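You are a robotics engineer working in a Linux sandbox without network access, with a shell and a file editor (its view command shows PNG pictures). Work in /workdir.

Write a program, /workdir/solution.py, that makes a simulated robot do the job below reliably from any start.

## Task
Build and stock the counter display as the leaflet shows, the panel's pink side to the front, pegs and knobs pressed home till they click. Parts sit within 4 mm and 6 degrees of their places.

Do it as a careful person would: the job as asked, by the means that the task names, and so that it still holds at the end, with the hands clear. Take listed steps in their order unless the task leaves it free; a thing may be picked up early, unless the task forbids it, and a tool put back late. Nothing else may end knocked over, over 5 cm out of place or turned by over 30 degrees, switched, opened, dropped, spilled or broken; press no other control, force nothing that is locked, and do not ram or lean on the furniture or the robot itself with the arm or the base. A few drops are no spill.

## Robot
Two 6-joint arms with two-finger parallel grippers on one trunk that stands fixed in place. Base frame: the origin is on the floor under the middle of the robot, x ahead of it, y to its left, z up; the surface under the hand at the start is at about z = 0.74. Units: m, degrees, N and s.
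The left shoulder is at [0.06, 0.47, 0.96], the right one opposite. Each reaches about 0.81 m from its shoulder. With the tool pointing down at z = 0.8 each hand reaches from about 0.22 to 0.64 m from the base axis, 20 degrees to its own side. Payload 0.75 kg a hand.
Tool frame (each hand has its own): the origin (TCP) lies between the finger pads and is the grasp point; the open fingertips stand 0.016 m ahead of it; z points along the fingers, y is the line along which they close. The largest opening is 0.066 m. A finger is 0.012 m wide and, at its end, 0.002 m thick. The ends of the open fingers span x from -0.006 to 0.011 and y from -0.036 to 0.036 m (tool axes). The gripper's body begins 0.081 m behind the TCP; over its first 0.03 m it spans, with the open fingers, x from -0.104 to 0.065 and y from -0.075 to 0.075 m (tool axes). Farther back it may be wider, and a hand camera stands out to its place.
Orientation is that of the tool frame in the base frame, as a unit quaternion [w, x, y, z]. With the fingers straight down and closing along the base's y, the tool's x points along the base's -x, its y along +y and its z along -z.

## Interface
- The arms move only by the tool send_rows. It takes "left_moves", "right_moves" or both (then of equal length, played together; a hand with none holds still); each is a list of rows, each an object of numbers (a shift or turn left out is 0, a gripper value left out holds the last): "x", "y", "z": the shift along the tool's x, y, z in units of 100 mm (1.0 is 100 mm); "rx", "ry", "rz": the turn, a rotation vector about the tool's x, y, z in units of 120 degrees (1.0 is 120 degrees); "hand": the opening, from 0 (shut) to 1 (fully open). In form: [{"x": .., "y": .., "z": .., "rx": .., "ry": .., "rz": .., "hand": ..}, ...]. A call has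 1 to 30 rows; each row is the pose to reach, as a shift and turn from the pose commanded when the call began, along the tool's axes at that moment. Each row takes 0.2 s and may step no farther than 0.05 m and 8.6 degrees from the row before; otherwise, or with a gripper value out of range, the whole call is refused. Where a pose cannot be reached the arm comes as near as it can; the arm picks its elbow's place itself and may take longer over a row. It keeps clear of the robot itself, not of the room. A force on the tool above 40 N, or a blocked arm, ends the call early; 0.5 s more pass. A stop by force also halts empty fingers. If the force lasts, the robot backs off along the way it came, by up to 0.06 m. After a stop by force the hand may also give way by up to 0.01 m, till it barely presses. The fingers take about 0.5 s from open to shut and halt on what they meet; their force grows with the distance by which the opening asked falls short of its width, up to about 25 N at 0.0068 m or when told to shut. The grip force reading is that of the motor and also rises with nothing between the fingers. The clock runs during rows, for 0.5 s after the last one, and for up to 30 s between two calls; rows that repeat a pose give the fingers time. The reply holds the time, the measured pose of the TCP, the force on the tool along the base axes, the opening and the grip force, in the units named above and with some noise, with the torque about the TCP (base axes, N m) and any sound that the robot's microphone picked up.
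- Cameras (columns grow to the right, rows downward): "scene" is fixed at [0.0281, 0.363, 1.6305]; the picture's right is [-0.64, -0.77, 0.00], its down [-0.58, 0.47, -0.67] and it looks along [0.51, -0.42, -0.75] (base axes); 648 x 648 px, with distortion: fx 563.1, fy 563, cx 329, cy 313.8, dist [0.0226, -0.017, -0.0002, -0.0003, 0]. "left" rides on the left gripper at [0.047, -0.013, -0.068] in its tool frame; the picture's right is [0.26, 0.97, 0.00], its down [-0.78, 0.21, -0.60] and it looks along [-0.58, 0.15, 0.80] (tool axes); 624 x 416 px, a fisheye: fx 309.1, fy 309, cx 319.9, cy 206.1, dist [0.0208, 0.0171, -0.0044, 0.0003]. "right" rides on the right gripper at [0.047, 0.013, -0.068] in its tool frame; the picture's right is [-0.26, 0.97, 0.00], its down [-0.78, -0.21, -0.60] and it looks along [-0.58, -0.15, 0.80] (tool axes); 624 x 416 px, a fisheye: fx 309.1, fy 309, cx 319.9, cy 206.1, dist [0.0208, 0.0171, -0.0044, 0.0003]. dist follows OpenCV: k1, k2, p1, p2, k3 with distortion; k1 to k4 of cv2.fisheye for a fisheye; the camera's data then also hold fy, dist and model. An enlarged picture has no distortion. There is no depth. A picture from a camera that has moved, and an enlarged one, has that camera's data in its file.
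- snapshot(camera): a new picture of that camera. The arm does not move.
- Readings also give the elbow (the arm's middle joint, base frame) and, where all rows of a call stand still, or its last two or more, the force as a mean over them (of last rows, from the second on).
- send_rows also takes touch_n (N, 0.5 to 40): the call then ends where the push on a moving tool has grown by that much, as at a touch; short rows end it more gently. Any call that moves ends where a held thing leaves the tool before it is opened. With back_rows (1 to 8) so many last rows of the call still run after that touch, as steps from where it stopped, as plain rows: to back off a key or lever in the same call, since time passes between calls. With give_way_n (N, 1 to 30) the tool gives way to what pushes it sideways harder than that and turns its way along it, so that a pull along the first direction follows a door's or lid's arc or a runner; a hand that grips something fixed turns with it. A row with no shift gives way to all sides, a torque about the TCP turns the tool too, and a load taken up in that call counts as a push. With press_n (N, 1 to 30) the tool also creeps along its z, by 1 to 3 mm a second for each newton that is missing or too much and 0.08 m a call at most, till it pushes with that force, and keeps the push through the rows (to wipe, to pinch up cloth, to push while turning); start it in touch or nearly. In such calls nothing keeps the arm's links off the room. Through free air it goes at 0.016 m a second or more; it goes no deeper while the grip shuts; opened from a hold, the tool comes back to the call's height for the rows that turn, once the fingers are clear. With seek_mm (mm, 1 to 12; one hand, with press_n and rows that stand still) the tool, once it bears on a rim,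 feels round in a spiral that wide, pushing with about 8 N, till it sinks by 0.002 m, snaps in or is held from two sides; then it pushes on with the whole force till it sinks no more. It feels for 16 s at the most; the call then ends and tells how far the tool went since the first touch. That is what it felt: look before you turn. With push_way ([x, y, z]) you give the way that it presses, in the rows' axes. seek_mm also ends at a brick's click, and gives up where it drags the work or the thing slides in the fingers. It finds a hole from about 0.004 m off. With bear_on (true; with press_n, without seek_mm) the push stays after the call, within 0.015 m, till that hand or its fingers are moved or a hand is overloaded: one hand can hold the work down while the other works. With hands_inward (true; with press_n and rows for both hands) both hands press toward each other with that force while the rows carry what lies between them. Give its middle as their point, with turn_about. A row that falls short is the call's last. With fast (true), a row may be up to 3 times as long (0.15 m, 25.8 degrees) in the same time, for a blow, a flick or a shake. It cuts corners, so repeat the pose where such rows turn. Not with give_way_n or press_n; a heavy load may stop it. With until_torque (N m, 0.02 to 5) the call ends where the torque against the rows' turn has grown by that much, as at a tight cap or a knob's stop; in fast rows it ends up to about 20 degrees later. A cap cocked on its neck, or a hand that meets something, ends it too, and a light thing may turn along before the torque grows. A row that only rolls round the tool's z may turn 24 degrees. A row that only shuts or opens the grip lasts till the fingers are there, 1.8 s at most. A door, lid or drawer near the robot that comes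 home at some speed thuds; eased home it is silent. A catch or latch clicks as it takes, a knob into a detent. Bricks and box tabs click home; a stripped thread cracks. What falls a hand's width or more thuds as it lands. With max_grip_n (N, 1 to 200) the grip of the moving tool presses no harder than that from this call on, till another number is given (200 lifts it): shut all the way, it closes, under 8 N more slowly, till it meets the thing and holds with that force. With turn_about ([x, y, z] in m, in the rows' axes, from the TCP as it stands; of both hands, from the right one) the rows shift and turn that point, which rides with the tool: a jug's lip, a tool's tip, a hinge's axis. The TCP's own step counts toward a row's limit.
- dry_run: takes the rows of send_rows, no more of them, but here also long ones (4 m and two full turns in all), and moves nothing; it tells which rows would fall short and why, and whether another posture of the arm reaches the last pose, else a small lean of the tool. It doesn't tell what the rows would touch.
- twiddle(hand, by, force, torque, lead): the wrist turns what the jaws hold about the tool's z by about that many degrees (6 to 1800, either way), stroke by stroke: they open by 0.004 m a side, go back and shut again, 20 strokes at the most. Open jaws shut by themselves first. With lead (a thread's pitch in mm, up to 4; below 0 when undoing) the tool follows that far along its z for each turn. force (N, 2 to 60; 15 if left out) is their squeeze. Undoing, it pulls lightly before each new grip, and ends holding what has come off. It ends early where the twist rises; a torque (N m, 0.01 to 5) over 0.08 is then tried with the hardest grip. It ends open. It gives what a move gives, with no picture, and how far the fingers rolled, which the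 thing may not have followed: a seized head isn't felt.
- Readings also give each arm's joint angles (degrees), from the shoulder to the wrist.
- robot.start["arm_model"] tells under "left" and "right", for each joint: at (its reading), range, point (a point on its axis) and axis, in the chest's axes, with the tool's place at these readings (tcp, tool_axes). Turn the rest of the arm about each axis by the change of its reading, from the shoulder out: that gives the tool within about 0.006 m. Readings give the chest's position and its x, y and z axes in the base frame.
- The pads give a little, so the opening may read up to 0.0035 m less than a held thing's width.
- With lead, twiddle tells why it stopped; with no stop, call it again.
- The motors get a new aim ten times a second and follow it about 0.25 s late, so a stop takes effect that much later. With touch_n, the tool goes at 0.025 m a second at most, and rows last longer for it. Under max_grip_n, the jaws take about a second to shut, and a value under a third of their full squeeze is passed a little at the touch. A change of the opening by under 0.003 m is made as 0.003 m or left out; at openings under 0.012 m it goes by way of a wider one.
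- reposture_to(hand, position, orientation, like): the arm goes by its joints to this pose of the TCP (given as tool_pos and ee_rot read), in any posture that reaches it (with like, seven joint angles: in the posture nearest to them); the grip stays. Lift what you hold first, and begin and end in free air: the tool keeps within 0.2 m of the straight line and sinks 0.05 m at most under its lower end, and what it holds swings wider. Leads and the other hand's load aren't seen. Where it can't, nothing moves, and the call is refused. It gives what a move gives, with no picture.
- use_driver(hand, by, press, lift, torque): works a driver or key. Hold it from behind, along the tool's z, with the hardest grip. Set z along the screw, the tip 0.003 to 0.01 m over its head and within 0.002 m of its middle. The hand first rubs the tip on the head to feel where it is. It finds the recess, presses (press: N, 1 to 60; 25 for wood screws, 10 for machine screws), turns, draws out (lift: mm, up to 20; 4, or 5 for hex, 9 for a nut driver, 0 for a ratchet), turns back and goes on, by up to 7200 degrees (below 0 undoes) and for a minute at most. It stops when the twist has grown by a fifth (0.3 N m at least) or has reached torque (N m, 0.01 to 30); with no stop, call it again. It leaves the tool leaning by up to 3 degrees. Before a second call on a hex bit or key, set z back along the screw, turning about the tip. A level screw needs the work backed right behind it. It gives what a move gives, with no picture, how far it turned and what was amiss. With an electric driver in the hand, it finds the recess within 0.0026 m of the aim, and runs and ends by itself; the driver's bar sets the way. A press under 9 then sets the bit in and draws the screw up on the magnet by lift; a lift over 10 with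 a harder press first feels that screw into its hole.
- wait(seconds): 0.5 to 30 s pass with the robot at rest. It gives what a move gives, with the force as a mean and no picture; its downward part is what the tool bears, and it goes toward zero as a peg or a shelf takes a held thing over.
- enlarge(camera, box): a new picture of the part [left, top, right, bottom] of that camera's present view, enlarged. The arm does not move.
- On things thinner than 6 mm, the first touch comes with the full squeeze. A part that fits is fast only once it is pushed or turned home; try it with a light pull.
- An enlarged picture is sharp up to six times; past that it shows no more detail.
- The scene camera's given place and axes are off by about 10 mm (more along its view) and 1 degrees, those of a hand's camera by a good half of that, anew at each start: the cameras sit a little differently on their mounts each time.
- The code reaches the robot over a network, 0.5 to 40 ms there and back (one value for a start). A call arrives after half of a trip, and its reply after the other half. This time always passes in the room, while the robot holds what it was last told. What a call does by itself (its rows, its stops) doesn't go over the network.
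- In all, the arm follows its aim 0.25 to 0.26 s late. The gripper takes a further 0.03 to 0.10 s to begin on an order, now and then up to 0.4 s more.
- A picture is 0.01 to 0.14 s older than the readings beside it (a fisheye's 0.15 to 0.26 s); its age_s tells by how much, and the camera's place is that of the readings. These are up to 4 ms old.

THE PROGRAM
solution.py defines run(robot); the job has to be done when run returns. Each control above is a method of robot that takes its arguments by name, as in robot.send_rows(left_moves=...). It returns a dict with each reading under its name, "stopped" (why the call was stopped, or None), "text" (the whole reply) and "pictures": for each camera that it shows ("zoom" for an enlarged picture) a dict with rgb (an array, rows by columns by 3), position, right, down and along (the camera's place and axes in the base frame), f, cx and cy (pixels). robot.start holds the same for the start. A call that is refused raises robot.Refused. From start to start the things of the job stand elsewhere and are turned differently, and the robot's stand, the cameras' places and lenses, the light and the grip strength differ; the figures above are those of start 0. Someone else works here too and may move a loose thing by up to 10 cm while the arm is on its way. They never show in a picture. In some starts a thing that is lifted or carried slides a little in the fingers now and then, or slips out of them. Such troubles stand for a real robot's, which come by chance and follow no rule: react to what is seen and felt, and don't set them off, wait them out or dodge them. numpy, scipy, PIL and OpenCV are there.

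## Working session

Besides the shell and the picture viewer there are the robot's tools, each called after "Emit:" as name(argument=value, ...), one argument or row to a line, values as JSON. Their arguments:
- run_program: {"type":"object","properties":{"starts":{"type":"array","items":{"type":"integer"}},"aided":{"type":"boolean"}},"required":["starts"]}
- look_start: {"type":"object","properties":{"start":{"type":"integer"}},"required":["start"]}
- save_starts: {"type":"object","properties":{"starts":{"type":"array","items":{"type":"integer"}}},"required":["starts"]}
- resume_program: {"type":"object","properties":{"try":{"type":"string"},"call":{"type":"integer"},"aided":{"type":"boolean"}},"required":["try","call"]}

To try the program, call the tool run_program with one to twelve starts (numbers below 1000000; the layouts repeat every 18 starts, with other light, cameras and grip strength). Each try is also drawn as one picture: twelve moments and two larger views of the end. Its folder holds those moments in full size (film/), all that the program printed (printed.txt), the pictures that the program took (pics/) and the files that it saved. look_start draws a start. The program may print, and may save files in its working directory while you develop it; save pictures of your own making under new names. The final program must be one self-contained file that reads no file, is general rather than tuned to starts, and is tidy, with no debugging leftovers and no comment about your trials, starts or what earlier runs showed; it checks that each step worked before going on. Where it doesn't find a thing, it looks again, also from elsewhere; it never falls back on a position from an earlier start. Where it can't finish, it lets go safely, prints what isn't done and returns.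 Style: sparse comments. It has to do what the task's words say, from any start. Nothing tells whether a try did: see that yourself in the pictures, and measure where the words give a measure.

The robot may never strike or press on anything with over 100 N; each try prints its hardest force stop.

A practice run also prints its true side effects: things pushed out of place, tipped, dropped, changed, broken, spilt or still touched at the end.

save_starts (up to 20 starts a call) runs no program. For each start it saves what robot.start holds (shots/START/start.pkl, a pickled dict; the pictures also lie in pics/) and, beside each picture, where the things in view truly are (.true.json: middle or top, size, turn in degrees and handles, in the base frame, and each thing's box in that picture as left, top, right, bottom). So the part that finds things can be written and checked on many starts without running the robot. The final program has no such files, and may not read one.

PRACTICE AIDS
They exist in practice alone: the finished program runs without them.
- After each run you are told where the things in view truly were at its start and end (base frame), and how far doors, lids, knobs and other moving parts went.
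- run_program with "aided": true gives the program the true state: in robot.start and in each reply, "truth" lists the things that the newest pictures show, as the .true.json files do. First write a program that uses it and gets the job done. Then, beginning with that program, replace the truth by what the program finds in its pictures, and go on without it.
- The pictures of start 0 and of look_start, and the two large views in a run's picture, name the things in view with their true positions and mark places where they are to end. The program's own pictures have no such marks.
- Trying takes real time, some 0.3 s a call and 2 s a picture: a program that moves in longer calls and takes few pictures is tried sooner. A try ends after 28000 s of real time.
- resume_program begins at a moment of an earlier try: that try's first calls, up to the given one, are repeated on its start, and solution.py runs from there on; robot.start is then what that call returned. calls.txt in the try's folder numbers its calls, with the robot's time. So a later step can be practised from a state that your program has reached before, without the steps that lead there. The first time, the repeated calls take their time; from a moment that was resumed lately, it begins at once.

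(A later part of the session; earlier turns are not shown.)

```bash
cd /workdir; cat src/08_finding.py; cat dev/u1.py; cat dev/off.py
```

```text
# ---------------------------------------------------------------- finding the parts

SURVEY = np.array([[10, 23, 61, -2, 102, -70], [52, 20, 54, -26, 103, -56], [35, 26, 55, 25, 103, 20],
                   [37, 35, 34, 24, 100, 64], [42, 25, 55, 4, 76, 121]]) * DEG
CARD_ORDER = ("red", "yellow", "blue", "purple")  # left to right, as on the leaflet
TUB_ORDER = ("black", "orange", "green")
BALL = ball_shape()
KNOB_RESTS = ((0, 1), (22, 4), (53, 8), (93, 14), (138, 9), (159, 5))  # tilts, and how many headings are tried for each
# For a part on its side: its middle, the tilt of its axis, the middle's height, its footprint, and its rolls.
LYING = {"post": ((4, 0, -100), 90, 11.5, (215, 23), (0, 90, 180, 270)), "peg": ((0, 0, -22), 85.6, 7.9, (58, 11), (90,)),
         "tub": ((0, 0, -21), 90, 20.5, (42, 40), (0,)), "card": ((0, 0, -28), 90, 5.3, (82, 50), (90, 270))}


def lying(kind, roll):
    """The pose of a part that lies along x round the origin."""
    middle, tilt, height = LYING[kind][:3]
    return pose(height * MM * Z, spin(1, tilt * DEG) @ spin(2, roll * DEG)) @ pose(-MM * np.array(middle))


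def standing(x, y, z, yaw):
    return pose((x, y, z), spin(2, yaw))


def facing(x, y, yaw):
    """Of yaw and its opposite, the one that turns a thing's front to the robot."""
    return yaw + np.pi * (heading(yaw + np.pi / 2) @ (x, y, 0) < 0)


def level(shift, yaw, lean=0.1, height=0.2):
    """The covariance of a thing that stands on a known surface."""
    return variances(np.array([shift, shift, height]), np.array([lean, lean, yaw]))


POST_DOUBT, PEG_DOUBT = level(4, 4, 0.7, 1.0), variances(np.array([2.5, 0.7, 3]), np.array([1.5, 3, 0]))


class Finder(Watcher):
    """Finds the parts on the table."""

    def __init__(self, robot):
        super().__init__(robot)

        def part(name, shape):
            self.things.append(Body(self.belief, name, shape))
            return self.things[-1]

        self.base, self.panel, self.header = (part(name, shape()) for name, shape in (
            ("base", base_shape), ("panel", panel_shape), ("header", header_shape)))
        self.posts = [part("post", post_shape()) for _ in range(2)]
        self.pegs = [part("peg", peg_shape()) for _ in range(4)]
        self.cards = [part(colour + " card", card_shape(colour)) for colour in CARD_ORDER]
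        self.knobs = [part("knob", BALL) for _ in range(2)]
        self.tubs = [part(colour + " tub", tub_shape(colour)) for colour in TUB_ORDER]
        self.rest_noted = False

    def review(self, body, shots, least=0.5):
        """Fits a body to earlier shots. Returns how many edge points bear it out, and what share they are."""
        now, good, total = Shot(None, None, self.arms).stance, 0.0, 1e-6
        for shot in shots:
            self.recall(shot.stance)
            found = self.study(shot, body, least)
            if found:
                good, total = good + found[1] * (found[0] >= least), total + found[1] / max(found[0], 0.05)
        self.recall(now)
        return good, good / total

    def identify(self, bodies, guesses, cov, shots, least=0.5):
        """Keeps the guess at the bodies' poses that the shots bear out best, if any is good enough."""
        before = self.belief.save()
        best = (0.0, before)
        for guess in guesses:
            for body, place in zip(bodies, guess):
                body.put(place, cov)
            ahead = sorted(shots, key=lambda shot: -apply(inv(shot.place), guess[0][:3, 3])[2] /
                           norm(shot.place[:3, 3] - guess[0][:3, 3]) ** 1.5)
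            good, share = np.mean([self.review(body, ahead, least) for body in bodies], 0)
            if good * share > best[0] and share > 0.7 * least:
                best = (good * share, self.belief.save())
            self.belief.restore(before)
        self.belief.restore(best[1])
        return best[0] > 0

    def vacant(self, height, margin=0.004):
        """The places of a chart that nothing known takes up."""
        points = grid(MAP_X, MAP_Y, [height])[:, None]
        return (self.gaps(points, 0.0) > margin).reshape(len(MAP_X), -1)

    def fix(self, name, shape, place, beside):
        """Notes a fixture, whose place is as well known as that of a part beside it."""
        body = next((body for body in self.fixtures if body.name == name), None)
        if not body:
            body = Body(self.belief, name, shape)
            self.fixtures.append(body)
        body.put(standing(*place[:2, 3], TABLE, bearing(place[:3, 0])), np.zeros((6, 6)), beside)
        body.attach(None)

    def find_base(self, shots):
        height = TABLE + BASE_HEIGHT * MM
        for _, x, y, yaw in spots(self.chart(shots, "white", height), 330, 150, 20, 3):
            if self.identify([self.base], [[standing(x, y, height, yaw + half)] for half in (0, np.pi)],
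                             level(20, 5), shots, 0.65):
                return

    def find_sheets(self, shots):
        _, x, y, yaw = spots(self.chart(shots, "pink", 0.80, 0.865), 273, 30, 16)[0]
        guess, rack = standing(x, y, 0.876, facing(x, y, yaw)), rack_shape(146, 39, 18)
        self.fix("sheet rack", rack, guess @ pose(-0.015 * Y), None)
        if self.identify([self.panel], [[guess]], level(10, 2, 3.0, 1.5), shots):
            foot = self.panel.pose @ pose(-PANEL_HEIGHT * MM * Z)
            self.fix("sheet rack", rack, foot @ pose(-0.026 * Y), self.panel)
            beside = standing(*apply(foot, -0.053 * Y)[:2], 0.794, bearing(foot[:3, 0]))
            if self.identify([self.header], [[beside]], level(5, 1, 2.0, 1.5), shots, 0.4):
                self.fix("sheet rack", rack, self.header.pose @ pose(0.026 * Y), self.header)

    def find_posts(self, shots):
        ends = np.array(spots(self.chart(shots, "wood", 0.84, 0.89, 0.94), 22, most=2))[:, 1:3]
        yaw = bearing(ends[1] - ends[0]) + np.pi / 2
        guesses = [[standing(x, y, 0.955, yaw + half) @ pose(-4 * MM * X) for x, y in ends] for half in (0, np.pi)]
        if self.identify(self.posts, guesses, POST_DOUBT, shots):
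            self.fix("post rack", rack_shape(56, 21, 30), standing(*ends.mean(0), 0, yaw + np.pi / 2), self.posts[0])

    def find_cards(self, shots):
        found = np.array([spots(self.chart(shots, card.shape.colour, 0.775, 0.815), 48, 8)[0] for card in self.cards])
        middle, square = found[:, 1:3].mean(0), cv2.minAreaRect(found[:, 1:3].astype(np.float32))[2] * DEG
        yaw = max((square, square + np.pi / 2), key=lambda yaw: np.cos(2 * (found[:, 3] - yaw)).sum())
        yaw = facing(*middle, yaw)
        if self.identify(self.cards, [[standing(x, y, 0.812, yaw) for _, x, y, _ in found]], level(2, 2, 1.5, 1.0), shots):
            self.fix("card rack", rack_shape(76, 46, 13), standing(*middle, 0, yaw), self.cards[0])

    def find_pegs(self, shots):
        chart = self.chart(shots, "steel", 0.761) * self.vacant(0.765, 0.01)
        row = np.array([-69, -23, 23, 69])
        _, x, y, yaw = spots(chart, 52, 10, row=row)[0]
        places = (x, y, 0.7605) + row[:, None] * MM * heading(yaw + np.pi / 2)
        guesses = [[frame(place, heading(yaw + half), Z) @ pose(0.023 * Z) for place in places] for half in (0, np.pi)]
        if self.identify(self.pegs, guesses, PEG_DOUBT, shots):
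            self.fix("peg rack", rack_shape(84, 13, 12), standing(x, y, 0, yaw + np.pi / 2), self.pegs[0])

    def find_rest(self, shots):
        """Notes the leaflet, and the low rack that may be empty."""
        self.rest_noted = True
        paper = cv2.blur(self.chart(shots, "white", 0.745) * self.vacant(0.765, 0.02), (3, 3)) > 0.45
        outlines = cv2.findContours(paper.astype(np.uint8), cv2.RETR_EXTERNAL, cv2.CHAIN_APPROX_SIMPLE)[0]
        if outlines:
            hull = cv2.approxPolyDP(cv2.convexHull(max(outlines, key=cv2.contourArea)), 2, True)[:, 0]
            hull = np.column_stack([MAP_X[hull[:, 1]], MAP_Y[hull[:, 0]]])
            a, b = max(zip(hull, np.roll(hull, 1, 0)),
                       key=lambda ends: np.ptp(ends, 0)[1] * (np.mean(ends, 0)[0] < hull[:, 0].max() - 0.02))
            half = norm(b - a) / 2 / MM + 10
            board = [(u, v, z) for u in (-half, half + 80) for v, z in ((0, 0), (80, 300), (200, 0))]
            middle = (a + b) / 2
            self.fix("leaflet", Shape("white").block(board, False),
                     standing(*middle, 0, facing(*middle, bearing(b - a))), self.base)
        chart = np.maximum(self.chart(shots, "pale wood", 0.748), self.chart(shots, "pink", 0.755))
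        score, x, y, yaw = spots(chart * self.vacant(0.747, 0.006), 124, 28)[0]
        if score > 0.3:
            self.fix("knob rack", rack_shape(45, 16, 8), standing(x, y, 0, yaw), self.base)

    def find_knob(self, knob, shots):
        chart = self.chart(shots, "pink", 0.755) * self.vacant(0.76)
        for score, x, y, _ in spots(chart, 26, most=3):
            if score > 0.2 and self.identify([knob], [[pose((x, y, 0.754))]], variances(3, 0), shots):
                return

    def find_tub(self, tub, shots):
        chart = self.chart(shots, tub.shape.colour, 0.782) * self.vacant(0.77)
        for score, x, y, _ in spots(chart, 42, most=4):
            if score > 0.08 and self.identify([tub], [[pose((x, y, 0.782))]], level(3, 0, 0.3, 0.5), shots):
                return

    def find_fallen(self, body, shots):
        height, size, rolls = LYING[body.kind][2:]
        turns = np.arange(0, 360, 20 if body in self.tubs else 180) * DEG
        rests = [turn(angle * Z) @ lying(body.kind, roll) for angle in turns for roll in rolls]
        rests += [turn(np.pi * X)] * (body in self.tubs)
        for floor in (TABLE, TABLE + BASE_HEIGHT * MM):
            chart = self.chart(shots, body.shape.colour, floor + height * MM) * self.vacant(floor + 0.007)
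            for score, x, y, yaw in spots(chart, *size, most=2):
                guesses = [[standing(x, y, floor, yaw) @ rest] for rest in rests]
                if score > 0.15 and self.identify([body], guesses, variances(3, 4), shots, 0.55):
                    return

    def find_part(self, body, shots):
        """Finds a single part, where it was last or at the start, or else anywhere on the table."""
        body.shape = BALL if body in self.knobs else body.shape
        if body.origin is not None and self.identify([body], [[body.pose], [body.origin]], variances(4, 4), shots, 0.55):
            return
        if body in self.tubs:
            self.find_tub(body, shots)
        elif body in self.knobs:
            self.find_knob(body, shots)
        if not body.known and body.origin is not None and body.kind in LYING:
            self.find_fallen(body, shots)

    def find_all(self, shots):
        """Finds the lost parts. One that isn't found still counts as an obstacle where it was last."""
        lost = [body for body in self.things if body.lost]
        for body in lost:
            body.known = False
        for bodies, find in (([self.base], self.find_base), ([self.panel, self.header], self.find_sheets),
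                             (self.posts, self.find_posts), (self.cards, self.find_cards), (self.pegs, self.find_pegs)):
            if not all(body.known or body.origin is not None and body is not self.base for body in bodies):
                self.frame_shots(shots)
                find(shots)
        self.frame_shots(shots)
        if len(self.fixtures) == 4 and not self.rest_noted:
            self.find_rest(shots)
        for body in lost:
            if not body.known and body is not self.base:
                self.find_part(body, shots)
        for body in lost:
            body.lost, body.known = not body.known, body.known or body.origin is not None

    def survey(self):
        """Looks over the whole table with both hands, and again from other places for what is missing."""
        shots = []
        for attempt in range(3):
            pictures = []
            for arm in (arm for arm in self.arms if not arm.load):
                self.park(self.other(arm))
                for joints in SURVEY:
                    joints = (joints + attempt * RNG.uniform(-1, 1, 6) * [0.12, 0, 0, 0.15, 0, 0.3]) * arm.mirror
                    raised = joints - np.arange(attempt, 12)[:, None] * (0, 0.05, 0, 0, 0, 0)
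                    self.travel(arm, raised[np.argmax(self.clearance(arm, raised, OPENING) > MARGIN)], hand=OPENING)
                    pictures.append((arm, self.picture(arm.camera), Shot(None, arm.camera, self.arms)))
                self.balance(arm.camera, [picture for owner, picture, _ in pictures if owner is arm])
            self.park(self.right)
            for arm, picture, shot in pictures:
                shot.view, arm.width = View(picture, self.gains[arm.side]), shot.stance[arm is self.right][1]
                self.calibrate(arm, shot)
                shots.append(shot)
            self.find_all(shots)
            if not any(body.lost for body in self.things):
                return
        raise Trouble("not found: " + ", ".join(body.name for body in self.things if body.lost))

    def free_arm(self, point):
        return self.left if (point[1] > -0.05 or self.right.load) and not self.left.load else self.right

    def views_round(self, arm, point, rise, near, far, skip=()):
        """Brings a hand's camera to one side of a point after another."""
        for side in unit(heading(bearing(arm.shoulder - point) + np.array([0, 1.4, -1.4, 2.6])) + rise * Z):
            self.travel(arm, self.vantage(arm, point, lambda ways: 6 * ways @ side, near, far, skip), hand=OPENING)
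            yield arm

    def tell_ends(self, bodies, middle, axis, cov):
        """Looks from close by whether a row of parts is turned half round an axis through their middles."""
        arm, middle = self.free_arm(bodies[0].position), np.array(middle) * MM
        points = [apply(body.pose, middle) for body in bodies]
        self.travel(arm, self.vantage(arm, points, lambda ways: -6 * (ways[:, 2] - 0.95) ** 2, 0.14, 0.24, bodies))
        shots = [self.shoot(arm.camera, point, 0.04) for point in points]
        self.frame_shots(shots)
        flips = np.eye(4), pose(middle) @ turn(np.pi * axis) @ pose(-middle)
        self.identify(bodies, [[body.pose @ flip for body in bodies] for flip in flips], cov, shots)
        self.park(arm)

    def orient(self, knob):
        """Finds which way up a knob lies, unless that is known."""
        if knob.shape is not BALL:
            return
        arm, shots = self.free_arm(knob.position), []
        self.make_way(arm, aim(knob.position + 0.05 * Z, 0, 0))
        axes = [spin(2, yaw) @ spin(1, tilt * DEG) for tilt, count in KNOB_RESTS for yaw in np.arange(count) * 2 * np.pi / count]
        for _ in self.views_round(arm, knob.position, 0.9, 0.12, 0.2, [knob]):
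            knob.loosen(variances(1 if shots else 3, 0))
            shots.append(self.shoot(arm.camera, knob.position, 0.035))
            if (self.study(shots[-1], knob) or [0])[0] < 0.4:
                break
            if len(shots) > 2:
                self.frame_shots(shots)
                knob.shape = knob_shape()
                if self.identify([knob], [[pose(knob.position, axis)] for axis in axes], variances(1.5, np.array([9, 9, 0])), shots):
                    return
                knob.shape = BALL
        raise Lost(knob)

    def search(self, body):
        """Looks for a part round the place where it was last, then over the whole table."""
        body.attach(None)
        arm = self.free_arm(body.position)
        self.park(self.other(arm))
        shots = []
        for _ in self.views_round(arm, np.r_[body.position[:2], (body.position[2] + TABLE) / 2], 1.2, 0.2, 0.32, [body]):
            shots.append(self.shoot(arm.camera))
            if len(shots) > 2:
                self.find_all(shots)
            if not body.lost:
                return
        self.survey()
from off import *
import lib
lib.print=lambda *a:None
k=int(sys.argv[1])
w,shots=load(k,Builder)
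now=Shot(None,None,w.arms).stance
for s in shots:
    w.recall(s.stance);w.calibrate(w.owner(s.camera),s)
w.recall(now)
w.find_all(shots)
out=[k,[b.name for b in w.things if b.lost],[b.name[:4] for b in w.fixtures]]
r=w.fixtures[-1];print(*out,np.round(r.position-w.fixtures[1].position,3),round(bearing(r.pose[:3,0])/DEG))
for v in w.lenses.values(): v.rgb=v.hsv=v.likeness=v.colour=None
from lib import *
class R: pass
def truth(k):
    out={}
    for f in glob.glob(f'/workdir/shots/{k}/pics/*.true.json'):
        for t in json.load(open(f))['things']:
            c=t.get('middle',t.get('centre'));out[(t['name'],tuple(np.round(c,2)))]=t
    return list(out.values())
def load(k,cls=None):
    r=R();r.start,out=pickle.load(open(f'/workdir/data/sv_{k}.pkl','rb'));w=(cls or Watcher)(r)
    cams={'scene':w.scene,'left':w.left.camera,'right':w.right.camera}
    for n in ('left','right'): w.balance(cams[n],[p for m,p,_ in out[2:] if m==n])
    shots=[]
    for n,p,st in out[2:]:
        s=Shot(View(p,w.gains[n]),cams[n],w.arms);s.stance=st;shots.append(s)
    return w,shots
def show(ch,sc=1): return cv2.resize(cv2.cvtColor((255*np.clip(ch,0,1))[::-1,::-1].astype(np.uint8),cv2.COLOR_GRAY2BGR),None,fx=sc,fy=sc)
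```

```bash
cd /workdir; cat src/07_looking.py; cat src/02_parts.py
```

```text
# ---------------------------------------------------------------- looking

FLOOR = variances(0.12, 0.08)
CELL = 0.004
MAP_X, MAP_Y = np.arange(0.16, 0.86, CELL), np.arange(-0.62, 0.56, CELL)


class Shot:
    """A view, with its camera and the arms as they stood."""

    def __init__(self, view, camera, arms):
        self.view, self.camera = view, camera
        self.stance = [(arm.joints, arm.width) for arm in arms]


def shadowed(points, eyes, centres, radii):
    """Whether any of the spheres lies between each point and its eye."""
    eyes = np.broadcast_to(eyes, points.shape)
    way, length = unit(points - eyes), norm(points - eyes)[:, None]
    reach = way @ centres.T - (way * eyes).sum(1)[:, None]
    along = np.clip(reach, 0, length)
    return (cdist(eyes, centres, "sqeuclidean") - 2 * along * reach + along ** 2 < radii ** 2).any(1)


class Watcher(Mover):
    """Takes pictures and lets the belief learn from them."""

    def __init__(self, robot):
        super().__init__(robot)
        pictures = robot.start["pictures"]
        self.scene = Body(self.belief, "scene")
        self.scene.put(camera_pose(pictures["scene"]), variances(np.array([8, 8, 16]), 0.8))
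        self.lenses = {name: View(picture) for name, picture in pictures.items()}
        self.gains = {name: 1.0 for name in pictures}

    def owner(self, camera):
        return next((arm for arm in self.arms if arm.camera is camera), None)

    def picture(self, camera, target=None, radius=None):
        """A new picture, enlarged round a point of the room if one is given."""
        lens, zoom = self.lenses[camera.name], None
        if target is not None:
            seen = apply(inv(camera.pose), target)
            half = max(lens.width / 12, lens.focal[0] * radius / norm(seen))
            if half < 0.42 * lens.height:
                middle = np.clip(lens.project(seen), half, [lens.width - half, lens.height - half])
                zoom = [int(v) for v in (*(middle - half), *(middle + half))]
        reply = self.robot.enlarge(camera=camera.name, box=zoom) if zoom else self.robot.snapshot(camera=camera.name)
        picture = next(iter(reply["pictures"].values()))
        arm = self.owner(camera)
        if arm:
            arm.joints = arm.refine(arm.joints, camera_pose(picture) @ inv(arm.mount))
        return picture

    def shoot(self, camera, target=None, radius=None):
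        return Shot(View(self.picture(camera, target, radius), self.gains[camera.name]), camera, self.arms)

    def balance(self, camera, pictures):
        """Sets a camera's colour gains so that the table has its usual colour."""
        colours = []
        for picture in pictures:
            view = View(picture)
            pixels = view.project(apply(inv(camera_pose(picture)), grid(MAP_X[20:130:2], MAP_Y[40:250:2], [TABLE])))
            column, row = pixels[view.shows(pixels)].astype(int).T
            seen = view.rgb[row, column]
            colours.append(seen[(seen[:, 1] > 1.04 * seen[:, 0]) & (seen[:, 1] > 0.27) & (seen[:, 1] < 0.93)])
        colours = np.concatenate(colours)
        if len(colours) > 50:
            tint = TABLE_COLOUR / np.median(colours / colours[:, 1:2], 0)
            self.gains[camera.name] = tint * 0.55 / np.median(colours[:, 1])

    def recall(self, stance):
        for arm, (joints, width) in zip(self.arms, stance):
            before, arm.joints, arm.width = arm.joints, joints, width
            arm.wander(before)

    def blinds(self, camera):
        """The robot's spheres that can stand before a camera."""
        spheres = []
        for arm in self.arms:
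            centres, radii = arm.beads(arm.joints)
            part = slice(13, 13 + 2 * len(FINGER)) if arm.camera is camera else slice(None)
            spheres.append(np.column_stack([centres, radii + 0.0008])[part])
        return np.vstack(spheres)

    def covered(self, points, eyes, spheres, skip=()):
        hidden = shadowed(points, eyes, spheres[:, :3], spheres[:, 3]) | PLATFORM.blocks(points, eyes)
        hidden |= points[:, 2] < TABLE - 0.002
        for shape, place in self.obstacles(skip):
            back = inv(place)
            for solid in shape.solids:
                hidden |= solid.blocks(apply(back, points), apply(back, eyes))
        return hidden

    def study(self, shot, body, least=0.5):
        """Fits a body to a shot; learns from it if the picture bears out enough of the body's edges.
        Returns that share and the number of those edge points, or None if the body is out of sight."""
        camera = shot.camera.pose
        rows, spheres = body.slope_from(shot.camera), self.blinds(shot.camera)
        distance = max(0.05, body.shape.distance(apply(inv(body.pose), camera[None, :3, 3]))[0])
        view = shot.view.reduced(body.shape.roughness * shot.view.focal[0] / distance)
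        blur = 0.5 * distance / view.focal[0] / MM
        floor = FLOOR + variances(blur, blur * MM / body.shape.radius() / DEG)
        found = match(view, body.shape, inv(camera) @ body.pose, rows @ self.belief.cov @ rows.T + floor,
                      lambda points: self.covered(apply(camera, points), camera[:3, 3], spheres, [body]))
        if found is None:
            return None
        if found[2] >= least:
            self.belief.learn(rows, found[0], found[1], floor)
        return found[2], found[3]

    def calibrate(self, arm, shot):
        """Finds where a hand's camera sits, from its view of the fingers."""
        arm.tool.shape = fingers_shape(arm.width)
        rows = arm.tool.slope_from(arm.camera)
        found = match(shot.view, arm.tool.shape, inv(arm.camera.local), rows @ self.belief.cov @ rows.T + FLOOR,
                      lambda points: np.zeros(len(points), bool))
        if found and found[2] > 0.75:
            self.belief.learn(rows, found[0], found[1], FLOOR / 4)
            return True
        return False

    def vantage(self, arm, points, rate, near=0.13, far=0.28, skip=(), ahead=()):
        """Joints from which an arm's camera sees the points; rate scores the directions towards it.
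        They keep clear of the other arm, also at the joints that lie ahead of that."""
        points = np.reshape(points, (-1, 3))
        count = 6000
        ways, reach = unit(RNG.normal(size=(count, 3)) + 0.4 * Z), RNG.uniform(near, far, count)
        eyes = points.mean(0) + ways * reach[:, None]
        gaze = frame(arm.camera.local[:3, 3], (-0.36, 0.12 * arm.sign, 0.92), Y)
        q, slack = arm.solve(frame(eyes, -ways, RNG.normal(size=(count, 3))) @ inv(gaze))
        score = rate(ways) - 2.0 * reach - 0.5 * norm((q - arm.joints) * EFFORT)
        order = np.argsort(-score)
        order = order[(slack[order] > 0.08) & np.isfinite(score[order])]
        other = self.other(arm)
        now, spheres, best = other.joints, np.column_stack(other.beads(other.joints)), (-np.inf, None)
        for some in np.array_split(order, np.arange(250, len(order), 250)) if len(order) else ():
            if score[some[0]] + 1 < best[0]:
                break
            ends = (points + 0.004 * ways[some, None]).reshape(-1, 3)
            unseen = self.covered(ends, np.repeat(eyes[some], len(points), 0), spheres, skip).reshape(-1, len(points))
            room = np.inf
            for other.joints in (*ahead, now):
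                room = np.minimum(room, self.clearance(arm, q[some], None, arm.load_beads()))
            rated = np.where(room > MARGIN, score[some] - 3 * unseen.mean(1) + 20 * room, -np.inf)
            best = max(best, (rated.max(), q[some[rated.argmax()]]), key=lambda choice: choice[0])
        if best[1] is None:
            raise Trouble(f"the {arm.side} hand finds no place to look from")
        return best[1]

    # ------------------------------------------------------------ searching

    def chart(self, shots, colour, *heights):
        """How well the shots agree that each place of the table has a colour at all the given heights."""
        total, count = np.zeros((2, len(heights), len(MAP_X), len(MAP_Y)), np.float32)
        for k, height in enumerate(heights):
            for shot in shots:
                view = shot.view
                pixels = view.project(apply(inv(shot.place), grid(MAP_X, MAP_Y, [height]))).reshape(len(MAP_X), -1, 2)
                weight = view.shows(pixels) * view.sample(shot.clear, pixels)
                total[k] += weight * np.log(0.1 + 0.9 * view.sample(view.like(colour), pixels))
                count[k] += weight
        agreed = (np.exp(total / np.maximum(count, 1e-6)) - 0.1) / 0.9
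        return (np.clip(agreed, 0, 1) * np.clip(count - 0.5, 0, 1)).prod(0) ** (1 / len(heights))

    def frame_shots(self, shots):
        """Notes for each shot where its camera was, and where the robot did not hide the room."""
        now = Shot(None, None, self.arms).stance
        for shot in shots:
            self.recall(shot.stance)
            shot.place, shot.clear = shot.camera.pose, np.ones(shot.view.rgb.shape[:2], np.float32)
            spheres = self.blinds(shot.camera)
            centres = apply(inv(shot.place), spheres[:, :3])
            rims = centres[:, None] + (1.15 * spheres[:, 3] + 0.002)[:, None, None] * \
                np.array([ring_of(unit(centre), 10) for centre in centres])
            for rim in shot.view.project(rims[(rims[..., 2] > 0.002).all(1)]):
                cv2.fillConvexPoly(shot.clear, np.clip(rim, -9999, 9999).astype(np.int32), 0)
        self.recall(now)


def spots(chart, length, width=None, rim=8.0, most=1, row=(0,)):
    """The best places (score, x, y, yaw) on a chart for a rectangle, for several of them side by side
    in a row, or for a disc if it has no width."""
    half = int((length / 2 + max(row) + 2 * rim) * MM / CELL)
    points = grid(*[np.arange(-half, half + 1)] * 2) * CELL / MM
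    yaws = np.arange(0, 180, min(15.0, 450 / (length / 2 + max(row)))) * DEG if width else np.zeros(1)
    scores = []
    for yaw in yaws:
        turned = points @ spin(2, yaw)[:2, :2]
        outside = np.min([(abs(turned - [0, side]) - [length / 2, width / 2]).max(1) for side in row], 0) \
            if width else norm(points) - length / 2
        inner, outer = np.clip(0.5 - outside / 4, 0, 1), (outside > rim / 2) & (outside < 1.5 * rim)
        kernel = (inner / inner.sum() - outer / outer.sum()).reshape(2 * half + 1, -1).astype(np.float32)
        scores.append(cv2.filter2D(chart, -1, kernel, borderType=cv2.BORDER_CONSTANT))
    best, turned = np.max(scores, 0), yaws[np.argmax(scores, 0)]
    found = []
    for _ in range(most):
        i, j = np.unravel_index(best.argmax(), best.shape)
        found.append((best[i, j], MAP_X[i], MAP_Y[j], turned[i, j]))
        cv2.circle(best, (int(j), int(i)), int(max(20, 0.6 * (width or length)) * MM / CELL), -1, -1)
    return found

# ---------------------------------------------------------------- the parts (mm)

BASE_HEIGHT, SOCKET_U, SOCKET_V = 34.0, 142.0, 48.0
WELLS, WELL_V, WELL_DEPTH = (-75.0, 0.0, 75.0), -40.0, 12.0
POST_HEIGHT, TENON_X, TENON_LENGTH = 185.0, 4.0, 26.0
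PANEL_HEIGHT, HEADER_HEIGHT = 132.0, 50.0
HOLES, HOLE_DROP = (-93.0, -31.0, 31.0, 93.0), 18.0
CARD_HOLE, CARD_OUT, CARD_SAG = 13.0, 25.0, 2.5
STUB, PEG_LENGTH, TUB_HEIGHT = 7.5, 53.0, 42.0
KNOB_FLAT, DOWEL = 11.5, 10.0


def base_shape():
    """x runs along the base, y to its rear; the origin is the middle of its top."""
    shape = Shape("white", 2.0).box((-165, 165), (-75, 75), (-BASE_HEIGHT, 0))
    for u in (-SOCKET_U, SOCKET_U):
        for a, b in ((X, Y), (Y, -X), (-X, -Y), (-Y, X)):
            middle = np.array([u, SOCKET_V, 0]) + 8.2 * a
            shape.edge(middle - 8.0 * b, middle + 8.0 * b, Z, -a)
    for u in WELLS:
        shape.hole((u, WELL_V, 0), Z, 22.2)
    return shape


def post_shape():
    """x is the way the groove opens; the origin is the foot of the dowel."""
    foot = -POST_HEIGHT
    shape = Shape("wood", 1.5).box((-8, 8), (-11, 11), (foot, 0))
    for s in (-1, 1):
        shape.block([(x, s * y, z) for x in (8, 15.9) for y, z in ((11, 0), (4.6, 0), (3, -3.7), (3, foot), (11, foot))])
    shape.block([(TENON_X + a * half, b * half, foot - drop) for a, b in grid((-1, 1), (-1, 1))
                 for half, drop in ((8, 0), (8, TENON_LENGTH - 3), (6.5, TENON_LENGTH))])
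    return shape.joined().lathe((2.8, 0), (2.8, 8), (1.55, 10), sharp=(2,), joints=(0,))


def panel_shape():
    """x runs along the panel, y to its rear; the origin is the middle of its top edge."""
    shape = Shape("pink", 1.5).box((-136.5, 136.5), (-2.5, 2.5), (-PANEL_HEIGHT, 0))
    for u in HOLES:
        shape.hole((u, -2.5, -HOLE_DROP), -Y, 4.2).hole((u, 2.5, -HOLE_DROP), Y, 4.2)
    return shape


def header_shape():
    return Shape("white", 2.0).box((-136.5, 136.5), (-2.5, 2.5), (-HEADER_HEIGHT, 0))


def peg_shape():
    """z runs towards the stub; the origin is the face of the collar that meets the panel."""
    shape = Shape("steel", 0.7, 0.17).lathe((9.5, -3), (9.5, 0), sharp=(0, 1))
    shape.lathe((5, -43), (5, -3), joints=(0, 1)).lathe((3.7, 0), (3.7, 5.7), (2.7, STUB), joints=(0,))
    return shape.lathe((2.6, -52.3), (6, -47.5), (6, -45.4), (5, -43), sharp=(0,), joints=(3,))


def card_shape(colour):
    """y runs to the card's back; the origin is the middle of its hole."""
    shape = Shape(colour, 1.0).box((-24, 24), (-1, 1), (CARD_HOLE - 82, CARD_HOLE))
    shape.box((-29, 29), (-5.3, 5.3), (CARD_HOLE - 72, CARD_HOLE - 42), edges=False).joined()
    return shape.hole((0, -1, 0), -Y, 7.5).hole((0, 1, 0), Y, 7.5)


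def knob_shape():
    """The origin is its middle, and the hole opens towards -z."""
    profile = np.array([(11.1, 0), (14, 4), (13.4, 15.6), (8, 21.7), (0, 25)]) - (0, KNOB_FLAT)
    return Shape("pink", 0.8, 0.22).lathe(*profile).hole((0, 0, 0.6 - KNOB_FLAT), -Z, 3.8)


def ball_shape():
    """Stands in for a knob while it isn't known which way up that lies."""
    angles = np.linspace(0, np.pi, 11)
    return Shape("pink", 1.5, 0.8).lathe(*(13.2 * np.column_stack([np.sin(angles), -np.cos(angles)])).round(3))


def tub_shape(colour):
    """The origin is the middle of the lid's top."""
    shape = Shape(colour, 1.0).lathe((21, -9), (21, 0), sharp=(0, 1))
    shape.solids.append(Solid([(z * Z + 20 * s) * MM for z in (-42, -9) for s in ring_of(Z, 12)]))
    return shape


def rack_shape(half_length, half_width, height):
    """A block that is screwed down by a tab at each end."""
    shape = Shape("wood").box((-half_length, half_length), (-half_width, half_width), (0, height), False)
    return shape.box((-half_length - 24, half_length + 24), (-11, 11), (0, 6), False)


def fingers_shape(width):
    """The fingers' outline as the hand's own camera sees it, in the tool frame."""
    shape = Shape("finger", 0.8)
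    corners = np.array([(13.5, 12.0, -8), (8.7, 1.5, 16), (8.7, 0, 16), (-1.1, -0.15, 15.65), (-11.8, 2.8, -14)])
    front, back, inner, outer = (1, 0, 0.35), (-1, 0, 0.33), (0, -1, -0.08), (0, 1, 0.3)
    for side in (-1, 1):
        flip = np.array([1, side, 1])
        line = (corners + Y * width / MM / 2) * flip
        for i, (first, second) in enumerate(((front, outer), (front, Z), (inner, Z), (inner, back))):
            shape.edge(line[i], line[i + 1], flip * first, flip * second)
    return shape


def finger_beads():
    """Spheres that fill one finger, whose tip's inner face lies at y = 0."""
    beads = []
    for z in (15, 12, 8.5, 4, -1.5, -8, -16, -26, -38, -50, -64):
        left, right = np.interp(z, (-64, -52, -14, 16), (-22, -29, -11.8, -1.1)), np.interp(z, (-64, -52, -35, 16), (22, 33, 21, 8.7))
        inner, outer = 0.094 * (16 - z), np.interp(z, (-64, -40, -8, 16), (28, 24, 12, 1.5))
        radius = (outer - inner) / 2
        count = int((right - left) / max(1.6 * radius, 3.5)) + 1
        beads += [(x, inner + radius, z, radius) for x in np.linspace(left + radius, right - radius, count)]
    return np.array(beads) * MM


def palm_beads(side):
    """Spheres that fill the gripper's body, both cameras and the wrist."""
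    beads = [(x, y, -84, 15) for x in (-8, 5) for y in np.linspace(-64, 64, 9)]
    beads += [(x, 0, -110, 27) for x in (-18, 0)] + [(-52, 0, -122, 17), (26, 0, -94, 14)]
    beads += [(x, y, z, 15) for x, z in ((-72, -123), (-78, -108), (-93, -115), (-94, -105)) for y in (-10, 10)]
    beads += [(55, -15 * side, -77, 13), (38, -10 * side, -84, 9), (0, 0, -150, 40), (0, 0, -195, 36)]
    return np.array(beads) * MM
```

View /workdir/runs/068_start43/film.png

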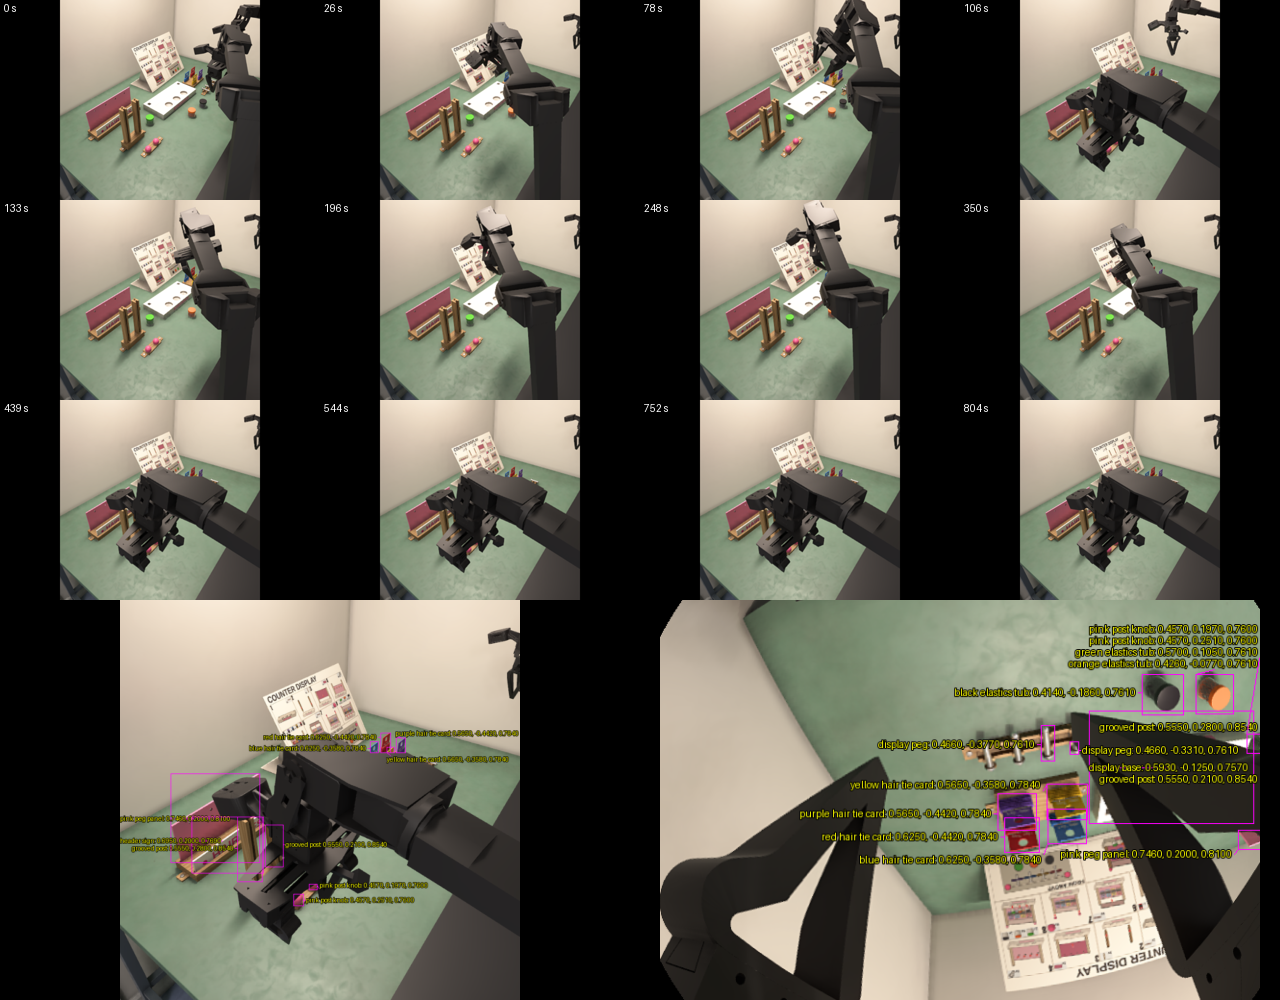

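```bash
cd /workdir; cat src/03_vision.py; cp runs/068_start43/sv.pkl data/sv_43.pkl; ls data | tr '\n' ' '; ls shots | tr '\n' ' '
```

```text
# ---------------------------------------------------------------- pictures

TABLE_COLOUR = np.array([0.795, 1.0, 0.835])
COLOURS = {  # hue and its half width, then the ranges of saturation and brightness
    "pink": (338, 15, 0.22, 0.85, 0.15, 9), "red": (357, 9, 0.55, 9, 0.15, 9),
    "orange": (21, 11, 0.62, 9, 0.35, 9), "wood": (34, 17, 0.27, 0.70, 0.10, 9),
    "yellow": (50, 11, 0.62, 9, 0.20, 9), "green": (108, 20, 0.42, 9, 0.25, 9),
    "blue": (208, 17, 0.45, 9, 0.15, 9), "purple": (268, 22, 0.38, 9, 0.12, 9),
    "pale wood": (34, 24, 0.10, 0.70, 0.10, 9), "white": (0, 999, -9, 0.13, 0.42, 9),
    "steel": (0, 999, -9, 0.13, 0.22, 9), "black": (0, 999, -9, 0.16, -9, 9), "finger": (0, 999, -9, 9, -9, 0.26)}


def likeness(hsv, colour):
    hue, width, s0, s1, v0, v1 = COLOURS[colour]
    h, s, v = hsv[..., 0], hsv[..., 1], hsv[..., 2]
    margins = ((width - abs((h - hue + 180) % 360 - 180)) / 8, (s - s0) / 0.08, (s1 - s) / 0.08,
               (v - v0) / 0.1, (v1 - v) / 0.1)
    return np.clip(0.5 + np.min(margins, axis=0), 0, 1)


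def camera_pose(picture):
    u, _, v = np.linalg.svd(np.column_stack([picture["right"], picture["down"], picture["along"]]))
    return pose(picture["position"], u @ v)


class View:
    """One picture with its lens; points and rays are in the camera's own axes."""

    def __init__(self, picture, gain=1.0):
        self.rgb = np.minimum(picture["rgb"] * (gain / 255), np.min(gain)).astype(np.float32)
        self.height, self.width = self.rgb.shape[:2]
        self.focal = np.array([picture["f"], picture.get("fy", picture["f"])])
        self.middle = np.array([picture["cx"], picture["cy"]])
        self.fisheye = picture.get("model") == "fisheye"
        self.dist = np.asarray(picture.get("dist", np.zeros(4)), float)
        self.hsv = cv2.cvtColor(cv2.GaussianBlur(self.rgb, (0, 0), 0.8), cv2.COLOR_RGB2HSV)
        self.colour = self.likeness = None

    def reduced(self, factor):
        """The same view with pixels that are larger by the factor."""
        if factor < 1.2:
            return self
        small = copy.copy(self)
        small.rgb = cv2.resize(self.rgb, None, fx=1 / factor, fy=1 / factor, interpolation=cv2.INTER_AREA)
        small.height, small.width = small.rgb.shape[:2]
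        small.focal, small.middle = self.focal / factor, (self.middle + 0.5) / factor - 0.5
        small.hsv, small.colour = cv2.cvtColor(small.rgb, cv2.COLOR_RGB2HSV), None
        return small

    def _bend(self, radius):
        k = self.dist
        if self.fisheye:
            t2 = radius ** 2
            return radius * (1 + t2 * (k[0] + t2 * (k[1] + t2 * (k[2] + t2 * k[3]))))
        r2 = np.minimum(radius ** 2, 2.5)
        return radius * (1 + r2 * (k[0] + r2 * k[1]))

    def project(self, points):
        side = np.maximum(norm(points[..., :2]), 1e-12)
        depth = points[..., 2]
        radius = np.minimum(np.arctan2(side, depth), 1.6) if self.fisheye else side / np.maximum(depth, 1e-4)
        return points[..., :2] * (self._bend(radius) / side)[..., None] * self.focal + self.middle

    def rays(self, pixels):
        flat = (np.asarray(pixels, float) - self.middle) / self.focal
        bent = np.maximum(norm(flat), 1e-12)
        radius = bent
        for _ in range(5):
            radius = radius * bent / self._bend(radius)
        angle = radius if self.fisheye else np.arctan(radius)
        return np.concatenate([flat * (np.sin(angle) / bent)[..., None], np.cos(angle)[..., None]], -1)

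    def shows(self, pixels, border=3):
        inside = ((pixels >= border) & (pixels <= [self.width - 1 - border, self.height - 1 - border])).all(-1)
        return inside & (norm(pixels - self.middle) < 1.08 * self.focal[0]) if self.fisheye else inside

    def like(self, colour):
        if colour != self.colour:
            self.colour, self.likeness = colour, likeness(self.hsv, colour).astype(np.float32)
        return self.likeness

    def layers(self, colour, shiny, levels, window):
        """Likeness, its slope and the colour slope's tensor in a window, at blurs that double with the level."""
        image = np.dstack([self.like(colour)[window], np.sqrt(self.rgb[window])])
        for _ in range(levels + 1):
            blurred = cv2.GaussianBlur(image, (0, 0), 1.0)
            if shiny:
                blurred[..., 1:] = 2 * (blurred - cv2.GaussianBlur(image, (0, 0), 2.0))[..., 1:]
            gx, gy = (cv2.Sobel(blurred, cv2.CV_32F, *order) * 0.375 for order in ((1, 0), (0, 1)))
            tensor = [np.einsum("ijk,ijk->ij", a[..., 1:], b[..., 1:]) for a, b in ((gx, gx), (gx, gy), (gy, gy))]
            yield np.dstack([cv2.dilate(blurred[..., 0], np.ones((3, 3))), gx[..., 0], gy[..., 0]] + tensor)
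            image = cv2.pyrDown(image)

    def sample(self, image, pixels):
        pixels = pixels.astype(np.float32)
        return cv2.remap(image, pixels[..., 0], pixels[..., 1], cv2.INTER_LINEAR, borderMode=cv2.BORDER_REPLICATE)


class Sight:
    """The edges of a shape that a view should show, if the shape lies at `place` before the camera."""

    def __init__(self, view, shape, place, hidden, most=420):
        self.view, self.shape = view, shape
        eye = inv(place)[:3, 3]
        marks, groups = shape.outline(eye)
        to_eye = unit(eye - marks[:, 0])
        facing = (marks[:, 2:] * to_eye[:, None]).sum(-1) > 0
        pixels = view.project(apply(place, marks[:, 0]))
        keep = np.flatnonzero(facing.any(1) & view.shows(pixels) & (norm(np.cross(marks[:, 1], to_eye)) > 0.15))
        step = 3.0
        while True:
            cells = np.column_stack([groups[keep], pixels[keep] // step])
            keep = keep[np.unique(cells, axis=0, return_index=True)[1]]
            if len(keep) <= 1.5 * most:
                break
            step *= 1.5
        lifted = marks[keep, 0] + 4e-4 * unit(marks[keep, 2] + marks[keep, 3])
        covered = hidden(apply(place, lifted))
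        for solid in shape.solids:
            covered |= solid.blocks(lifted, eye)
        keep = keep[~covered]
        self.marks, self.groups, self.border = marks[keep], groups[keep], ~facing[keep].all(1)
        self.index = keep
        self.move(place)

    def move(self, place):
        """Pixels, outward normals and how the pixels follow a twist of the shape."""
        point, tangent, first, second = self.marks.transpose(1, 0, 2)
        self.pixels = self.view.project(apply(place, point))
        slope = np.stack([self.view.project(apply(place, point + 1e-5 * e)) - self.pixels for e in np.eye(3)], -1) / 1e-5
        self.along = unit((slope @ tangent[..., None])[..., 0])
        self.normals = self.along[:, ::-1] * [1, -1]
        outward = (slope @ (first + second)[..., None])[..., 0]
        self.normals *= np.where((outward * self.normals).sum(1) < 0, -1, 1)[:, None]
        self.follow = np.concatenate([slope, np.cross(point[:, None], slope)], -1)
        self.across = (self.normals[:, None] @ self.follow)[:, 0]

    def search(self, spread, by_colour):
        """The twist, of those that `spread` allows, that best lays the edges on the picture."""
        values, vectors = np.linalg.eigh(spread)
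        root = vectors * np.sqrt(np.maximum(values, 1e-14))
        some = RNG.permutation(len(self.pixels))[:170]
        follow, across = self.follow[some] @ root, self.across[some] @ root
        nx, ny = self.normals[some].T
        weights = np.array([0 * nx, -nx * self.border[some], -ny * self.border[some]], np.float32).T
        squares = np.array([nx * nx, 2 * nx * ny, ny * ny], np.float32).T
        scatter = 1.3 * np.sqrt((across ** 2).sum(1).mean())
        if scatter < 1.5:
            return np.zeros(6)
        guesses = np.vstack([np.zeros(6), 1.3 * RNG.normal(size=(1400, 6))])
        level = int(np.clip(np.log2(max(scatter, 1) / 2.2), 0, 5))
        low = np.maximum(self.pixels.min(0) - 4 * scatter - 8, 0).astype(int)
        high = (self.pixels.max(0) + 4 * scatter + 8).astype(int)
        shiny = self.shape.shiny
        pyramid = list(self.view.layers(self.shape.colour, shiny, level, np.s_[low[1]:high[1], low[0]:high[0]]))
        for level in [level] + [k for k in range(level, -1, -1) for _ in range(2)]:
            layers = pyramid[level]
            moved = (guesses @ follow.reshape(-1, 6).T).reshape(len(guesses), -1, 2)
            at = np.rint((self.pixels[some] - low + moved) / 2 ** level).astype(int)
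            got = layers[np.clip(at[..., 1], 0, layers.shape[0] - 1), np.clip(at[..., 0], 0, layers.shape[1] - 1)]
            sharp = np.maximum((got[..., 3:] * squares).sum(-1), 0)
            sharp *= sharp / (got[..., 3] + got[..., 5] + 1e-6)
            score = by_colour * (level > 1 or not shiny) * np.clip((got[..., :3] * weights).sum(-1), -0.3, 0.8) \
                + np.maximum(0.3 + 0.7 * got[..., 0], shiny) * np.sqrt(sharp) / (np.sqrt(sharp) + 0.07)
            best = guesses[np.argsort(0.003 * (guesses ** 2).sum(1) - score.mean(1))[:24]]
            blur = np.linalg.inv(np.eye(6) * 3 + across.T @ across / len(some) * 6 / (1.1 * 2 ** level) ** 2)
            noise = RNG.multivariate_normal(np.zeros(6), blur + 0.15 * np.cov(best.T), 600, method="eigh")
            guesses = np.vstack([best, best[RNG.integers(0, 24, 600)] + noise])
        return root @ best[0]

    def measure(self, reach):
        """For each mark, how far the nearest clear edge lies along its normal, and how clear it is."""
        steps = np.arange(-reach - 1.5, reach + 1.6, 0.5)
        line = self.pixels[:, None] + steps[:, None] * self.normals[:, None]
        colour = np.mean([self.view.sample(self.view.rgb, line + k * self.along[:, None]) for k in (-1.5, 0, 1.5)], 0)
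        change = colour[:, 4:] - colour[:, :-4]
        abrupt = 2 * (unit(change) * (change - cv2.GaussianBlur(change, (0, 1), 4.0))).sum(-1).clip(0)
        contrast = (abrupt if self.shape.shiny else norm(change)) / (0.25 + colour.mean((1, 2)))[:, None]
        peak = (contrast[:, 1:-1] >= contrast[:, :-2]) & (contrast[:, 1:-1] > contrast[:, 2:])
        steps = steps[3:-3]
        pick = np.argmax(peak * np.sqrt(contrast[:, 1:-1]) * np.exp(-0.5 * (steps / reach) ** 2), axis=1)
        rows = np.arange(len(pick))
        a, b, c = (contrast[rows, pick + k] for k in range(3))
        found = steps[pick] + 0.25 * np.clip((c - a) / (2 * b - a - c + 1e-9), -1, 1)
        sides = self.pixels[:, None] + (found[:, None] + [-4, -2, 2])[..., None] * self.normals[:, None]
        own = self.view.sample(self.view.like(self.shape.colour), sides)
        own = np.maximum(own[:, :2].max(1), own[:, 2] * ~self.border).clip(0.7 * self.shape.shiny)
        return found, peak[rows, pick] * np.clip((b - 0.035) / 0.09, 0, 1) * (0.25 + 0.75 * own)


def match(view, shape, place, spread, hidden):
    """Fits a shape to a view. Gives the evidence on its twist (matrix, vector), the share of its
    edges that the picture bears out, and their number."""
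    sight, best = Sight(view, shape, place, hidden), None
    for by_colour in (0.7, 0.0) * (1 + shape.shiny) if len(sight.pixels) >= 12 else ():
        found = polish(view, shape, place, spread, hidden, sight.search(spread, by_colour))
        if found and (not best or found[2] > best[2] + 0.05 * (not shape.shiny)):
            best = found
        if not best or not 0.3 < best[2] < 0.75 + 0.1 * shape.shiny:
            break
    return best


def polish(view, shape, place, spread, hidden, twist):
    sight = Sight(view, shape, place @ nudge(twist), hidden)
    if len(sight.pixels) < 12:
        return None
    _, group, counts = np.unique(sight.groups, return_inverse=True, return_counts=True)
    variance = (0.35 ** 2 + (0.1 * MM * norm(sight.across[:, :3])) ** 2) * (1 + counts[group] / 4)
    halo = 0.0  # bright things look a little larger
    for reach, scale in ((4, 2.0), (3, 1.2), (2, 0.8), (2, 0.6)):
        found, clear = sight.measure(reach)
        rows = np.column_stack([sight.across, sight.border])
        wanted = found + sight.across @ twist
        for _ in range(3):
            miss = wanted - rows @ np.r_[twist, halo]
            weight = clear / (1 + (miss / scale) ** 2) ** 1.5 / variance
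            h, g = rows.T @ (rows * weight[:, None]), rows.T @ (weight * wanted)
            h[6, 6] += 1 / 0.3 ** 2
            info, pull = h[:6, :6] - np.outer(h[6, :6], h[6, :6]) / h[6, 6], g[:6] - h[6, :6] * g[6] / h[6, 6]
            twist = spread @ np.linalg.solve(np.eye(6) + info @ spread, pull)
            halo = (g[6] - h[6, :6] @ twist) / h[6, 6]
        sight.move(place @ nudge(twist))
    good = np.minimum(2 * clear, 1) * (abs(miss) < 1.2)
    sight.good = good
    return info, pull, good.mean(), good.sum(), twist, sight

cal_10208.pkl cal_10438.pkl cam3.npy ctl0.pkl ctl_10113.pkl ctl_10281.pkl grip.pkl grip0.pkl hys.pkl hys2.pkl loc2.pkl loc_10208.pkl loc_10438.pkl o.txt pegcases.pkl pnp.pkl post.pkl ramp.pkl ramp2.pkl ramp3.pkl sv_0.pkl sv_1.pkl sv_11.pkl sv_14.pkl sv_16.pkl sv_18.pkl sv_20.pkl sv_21.pkl sv_23.pkl sv_24.pkl sv_26.pkl sv_28.pkl sv_30.pkl sv_4.pkl sv_43.pkl sv_6.pkl sv_9.pkl views53.pkl w_0.pkl w_1.pkl w_11.pkl w_14.pkl w_16.pkl w_18.pkl w_20.pkl w_21.pkl w_23.pkl w_24.pkl w_26.pkl w_28.pkl w_30.pkl w_4.pkl w_6.pkl w_9.pkl 0 1 10 11 12 13 14 15 16 17 2 3 4 5 6 7 8 9 
```

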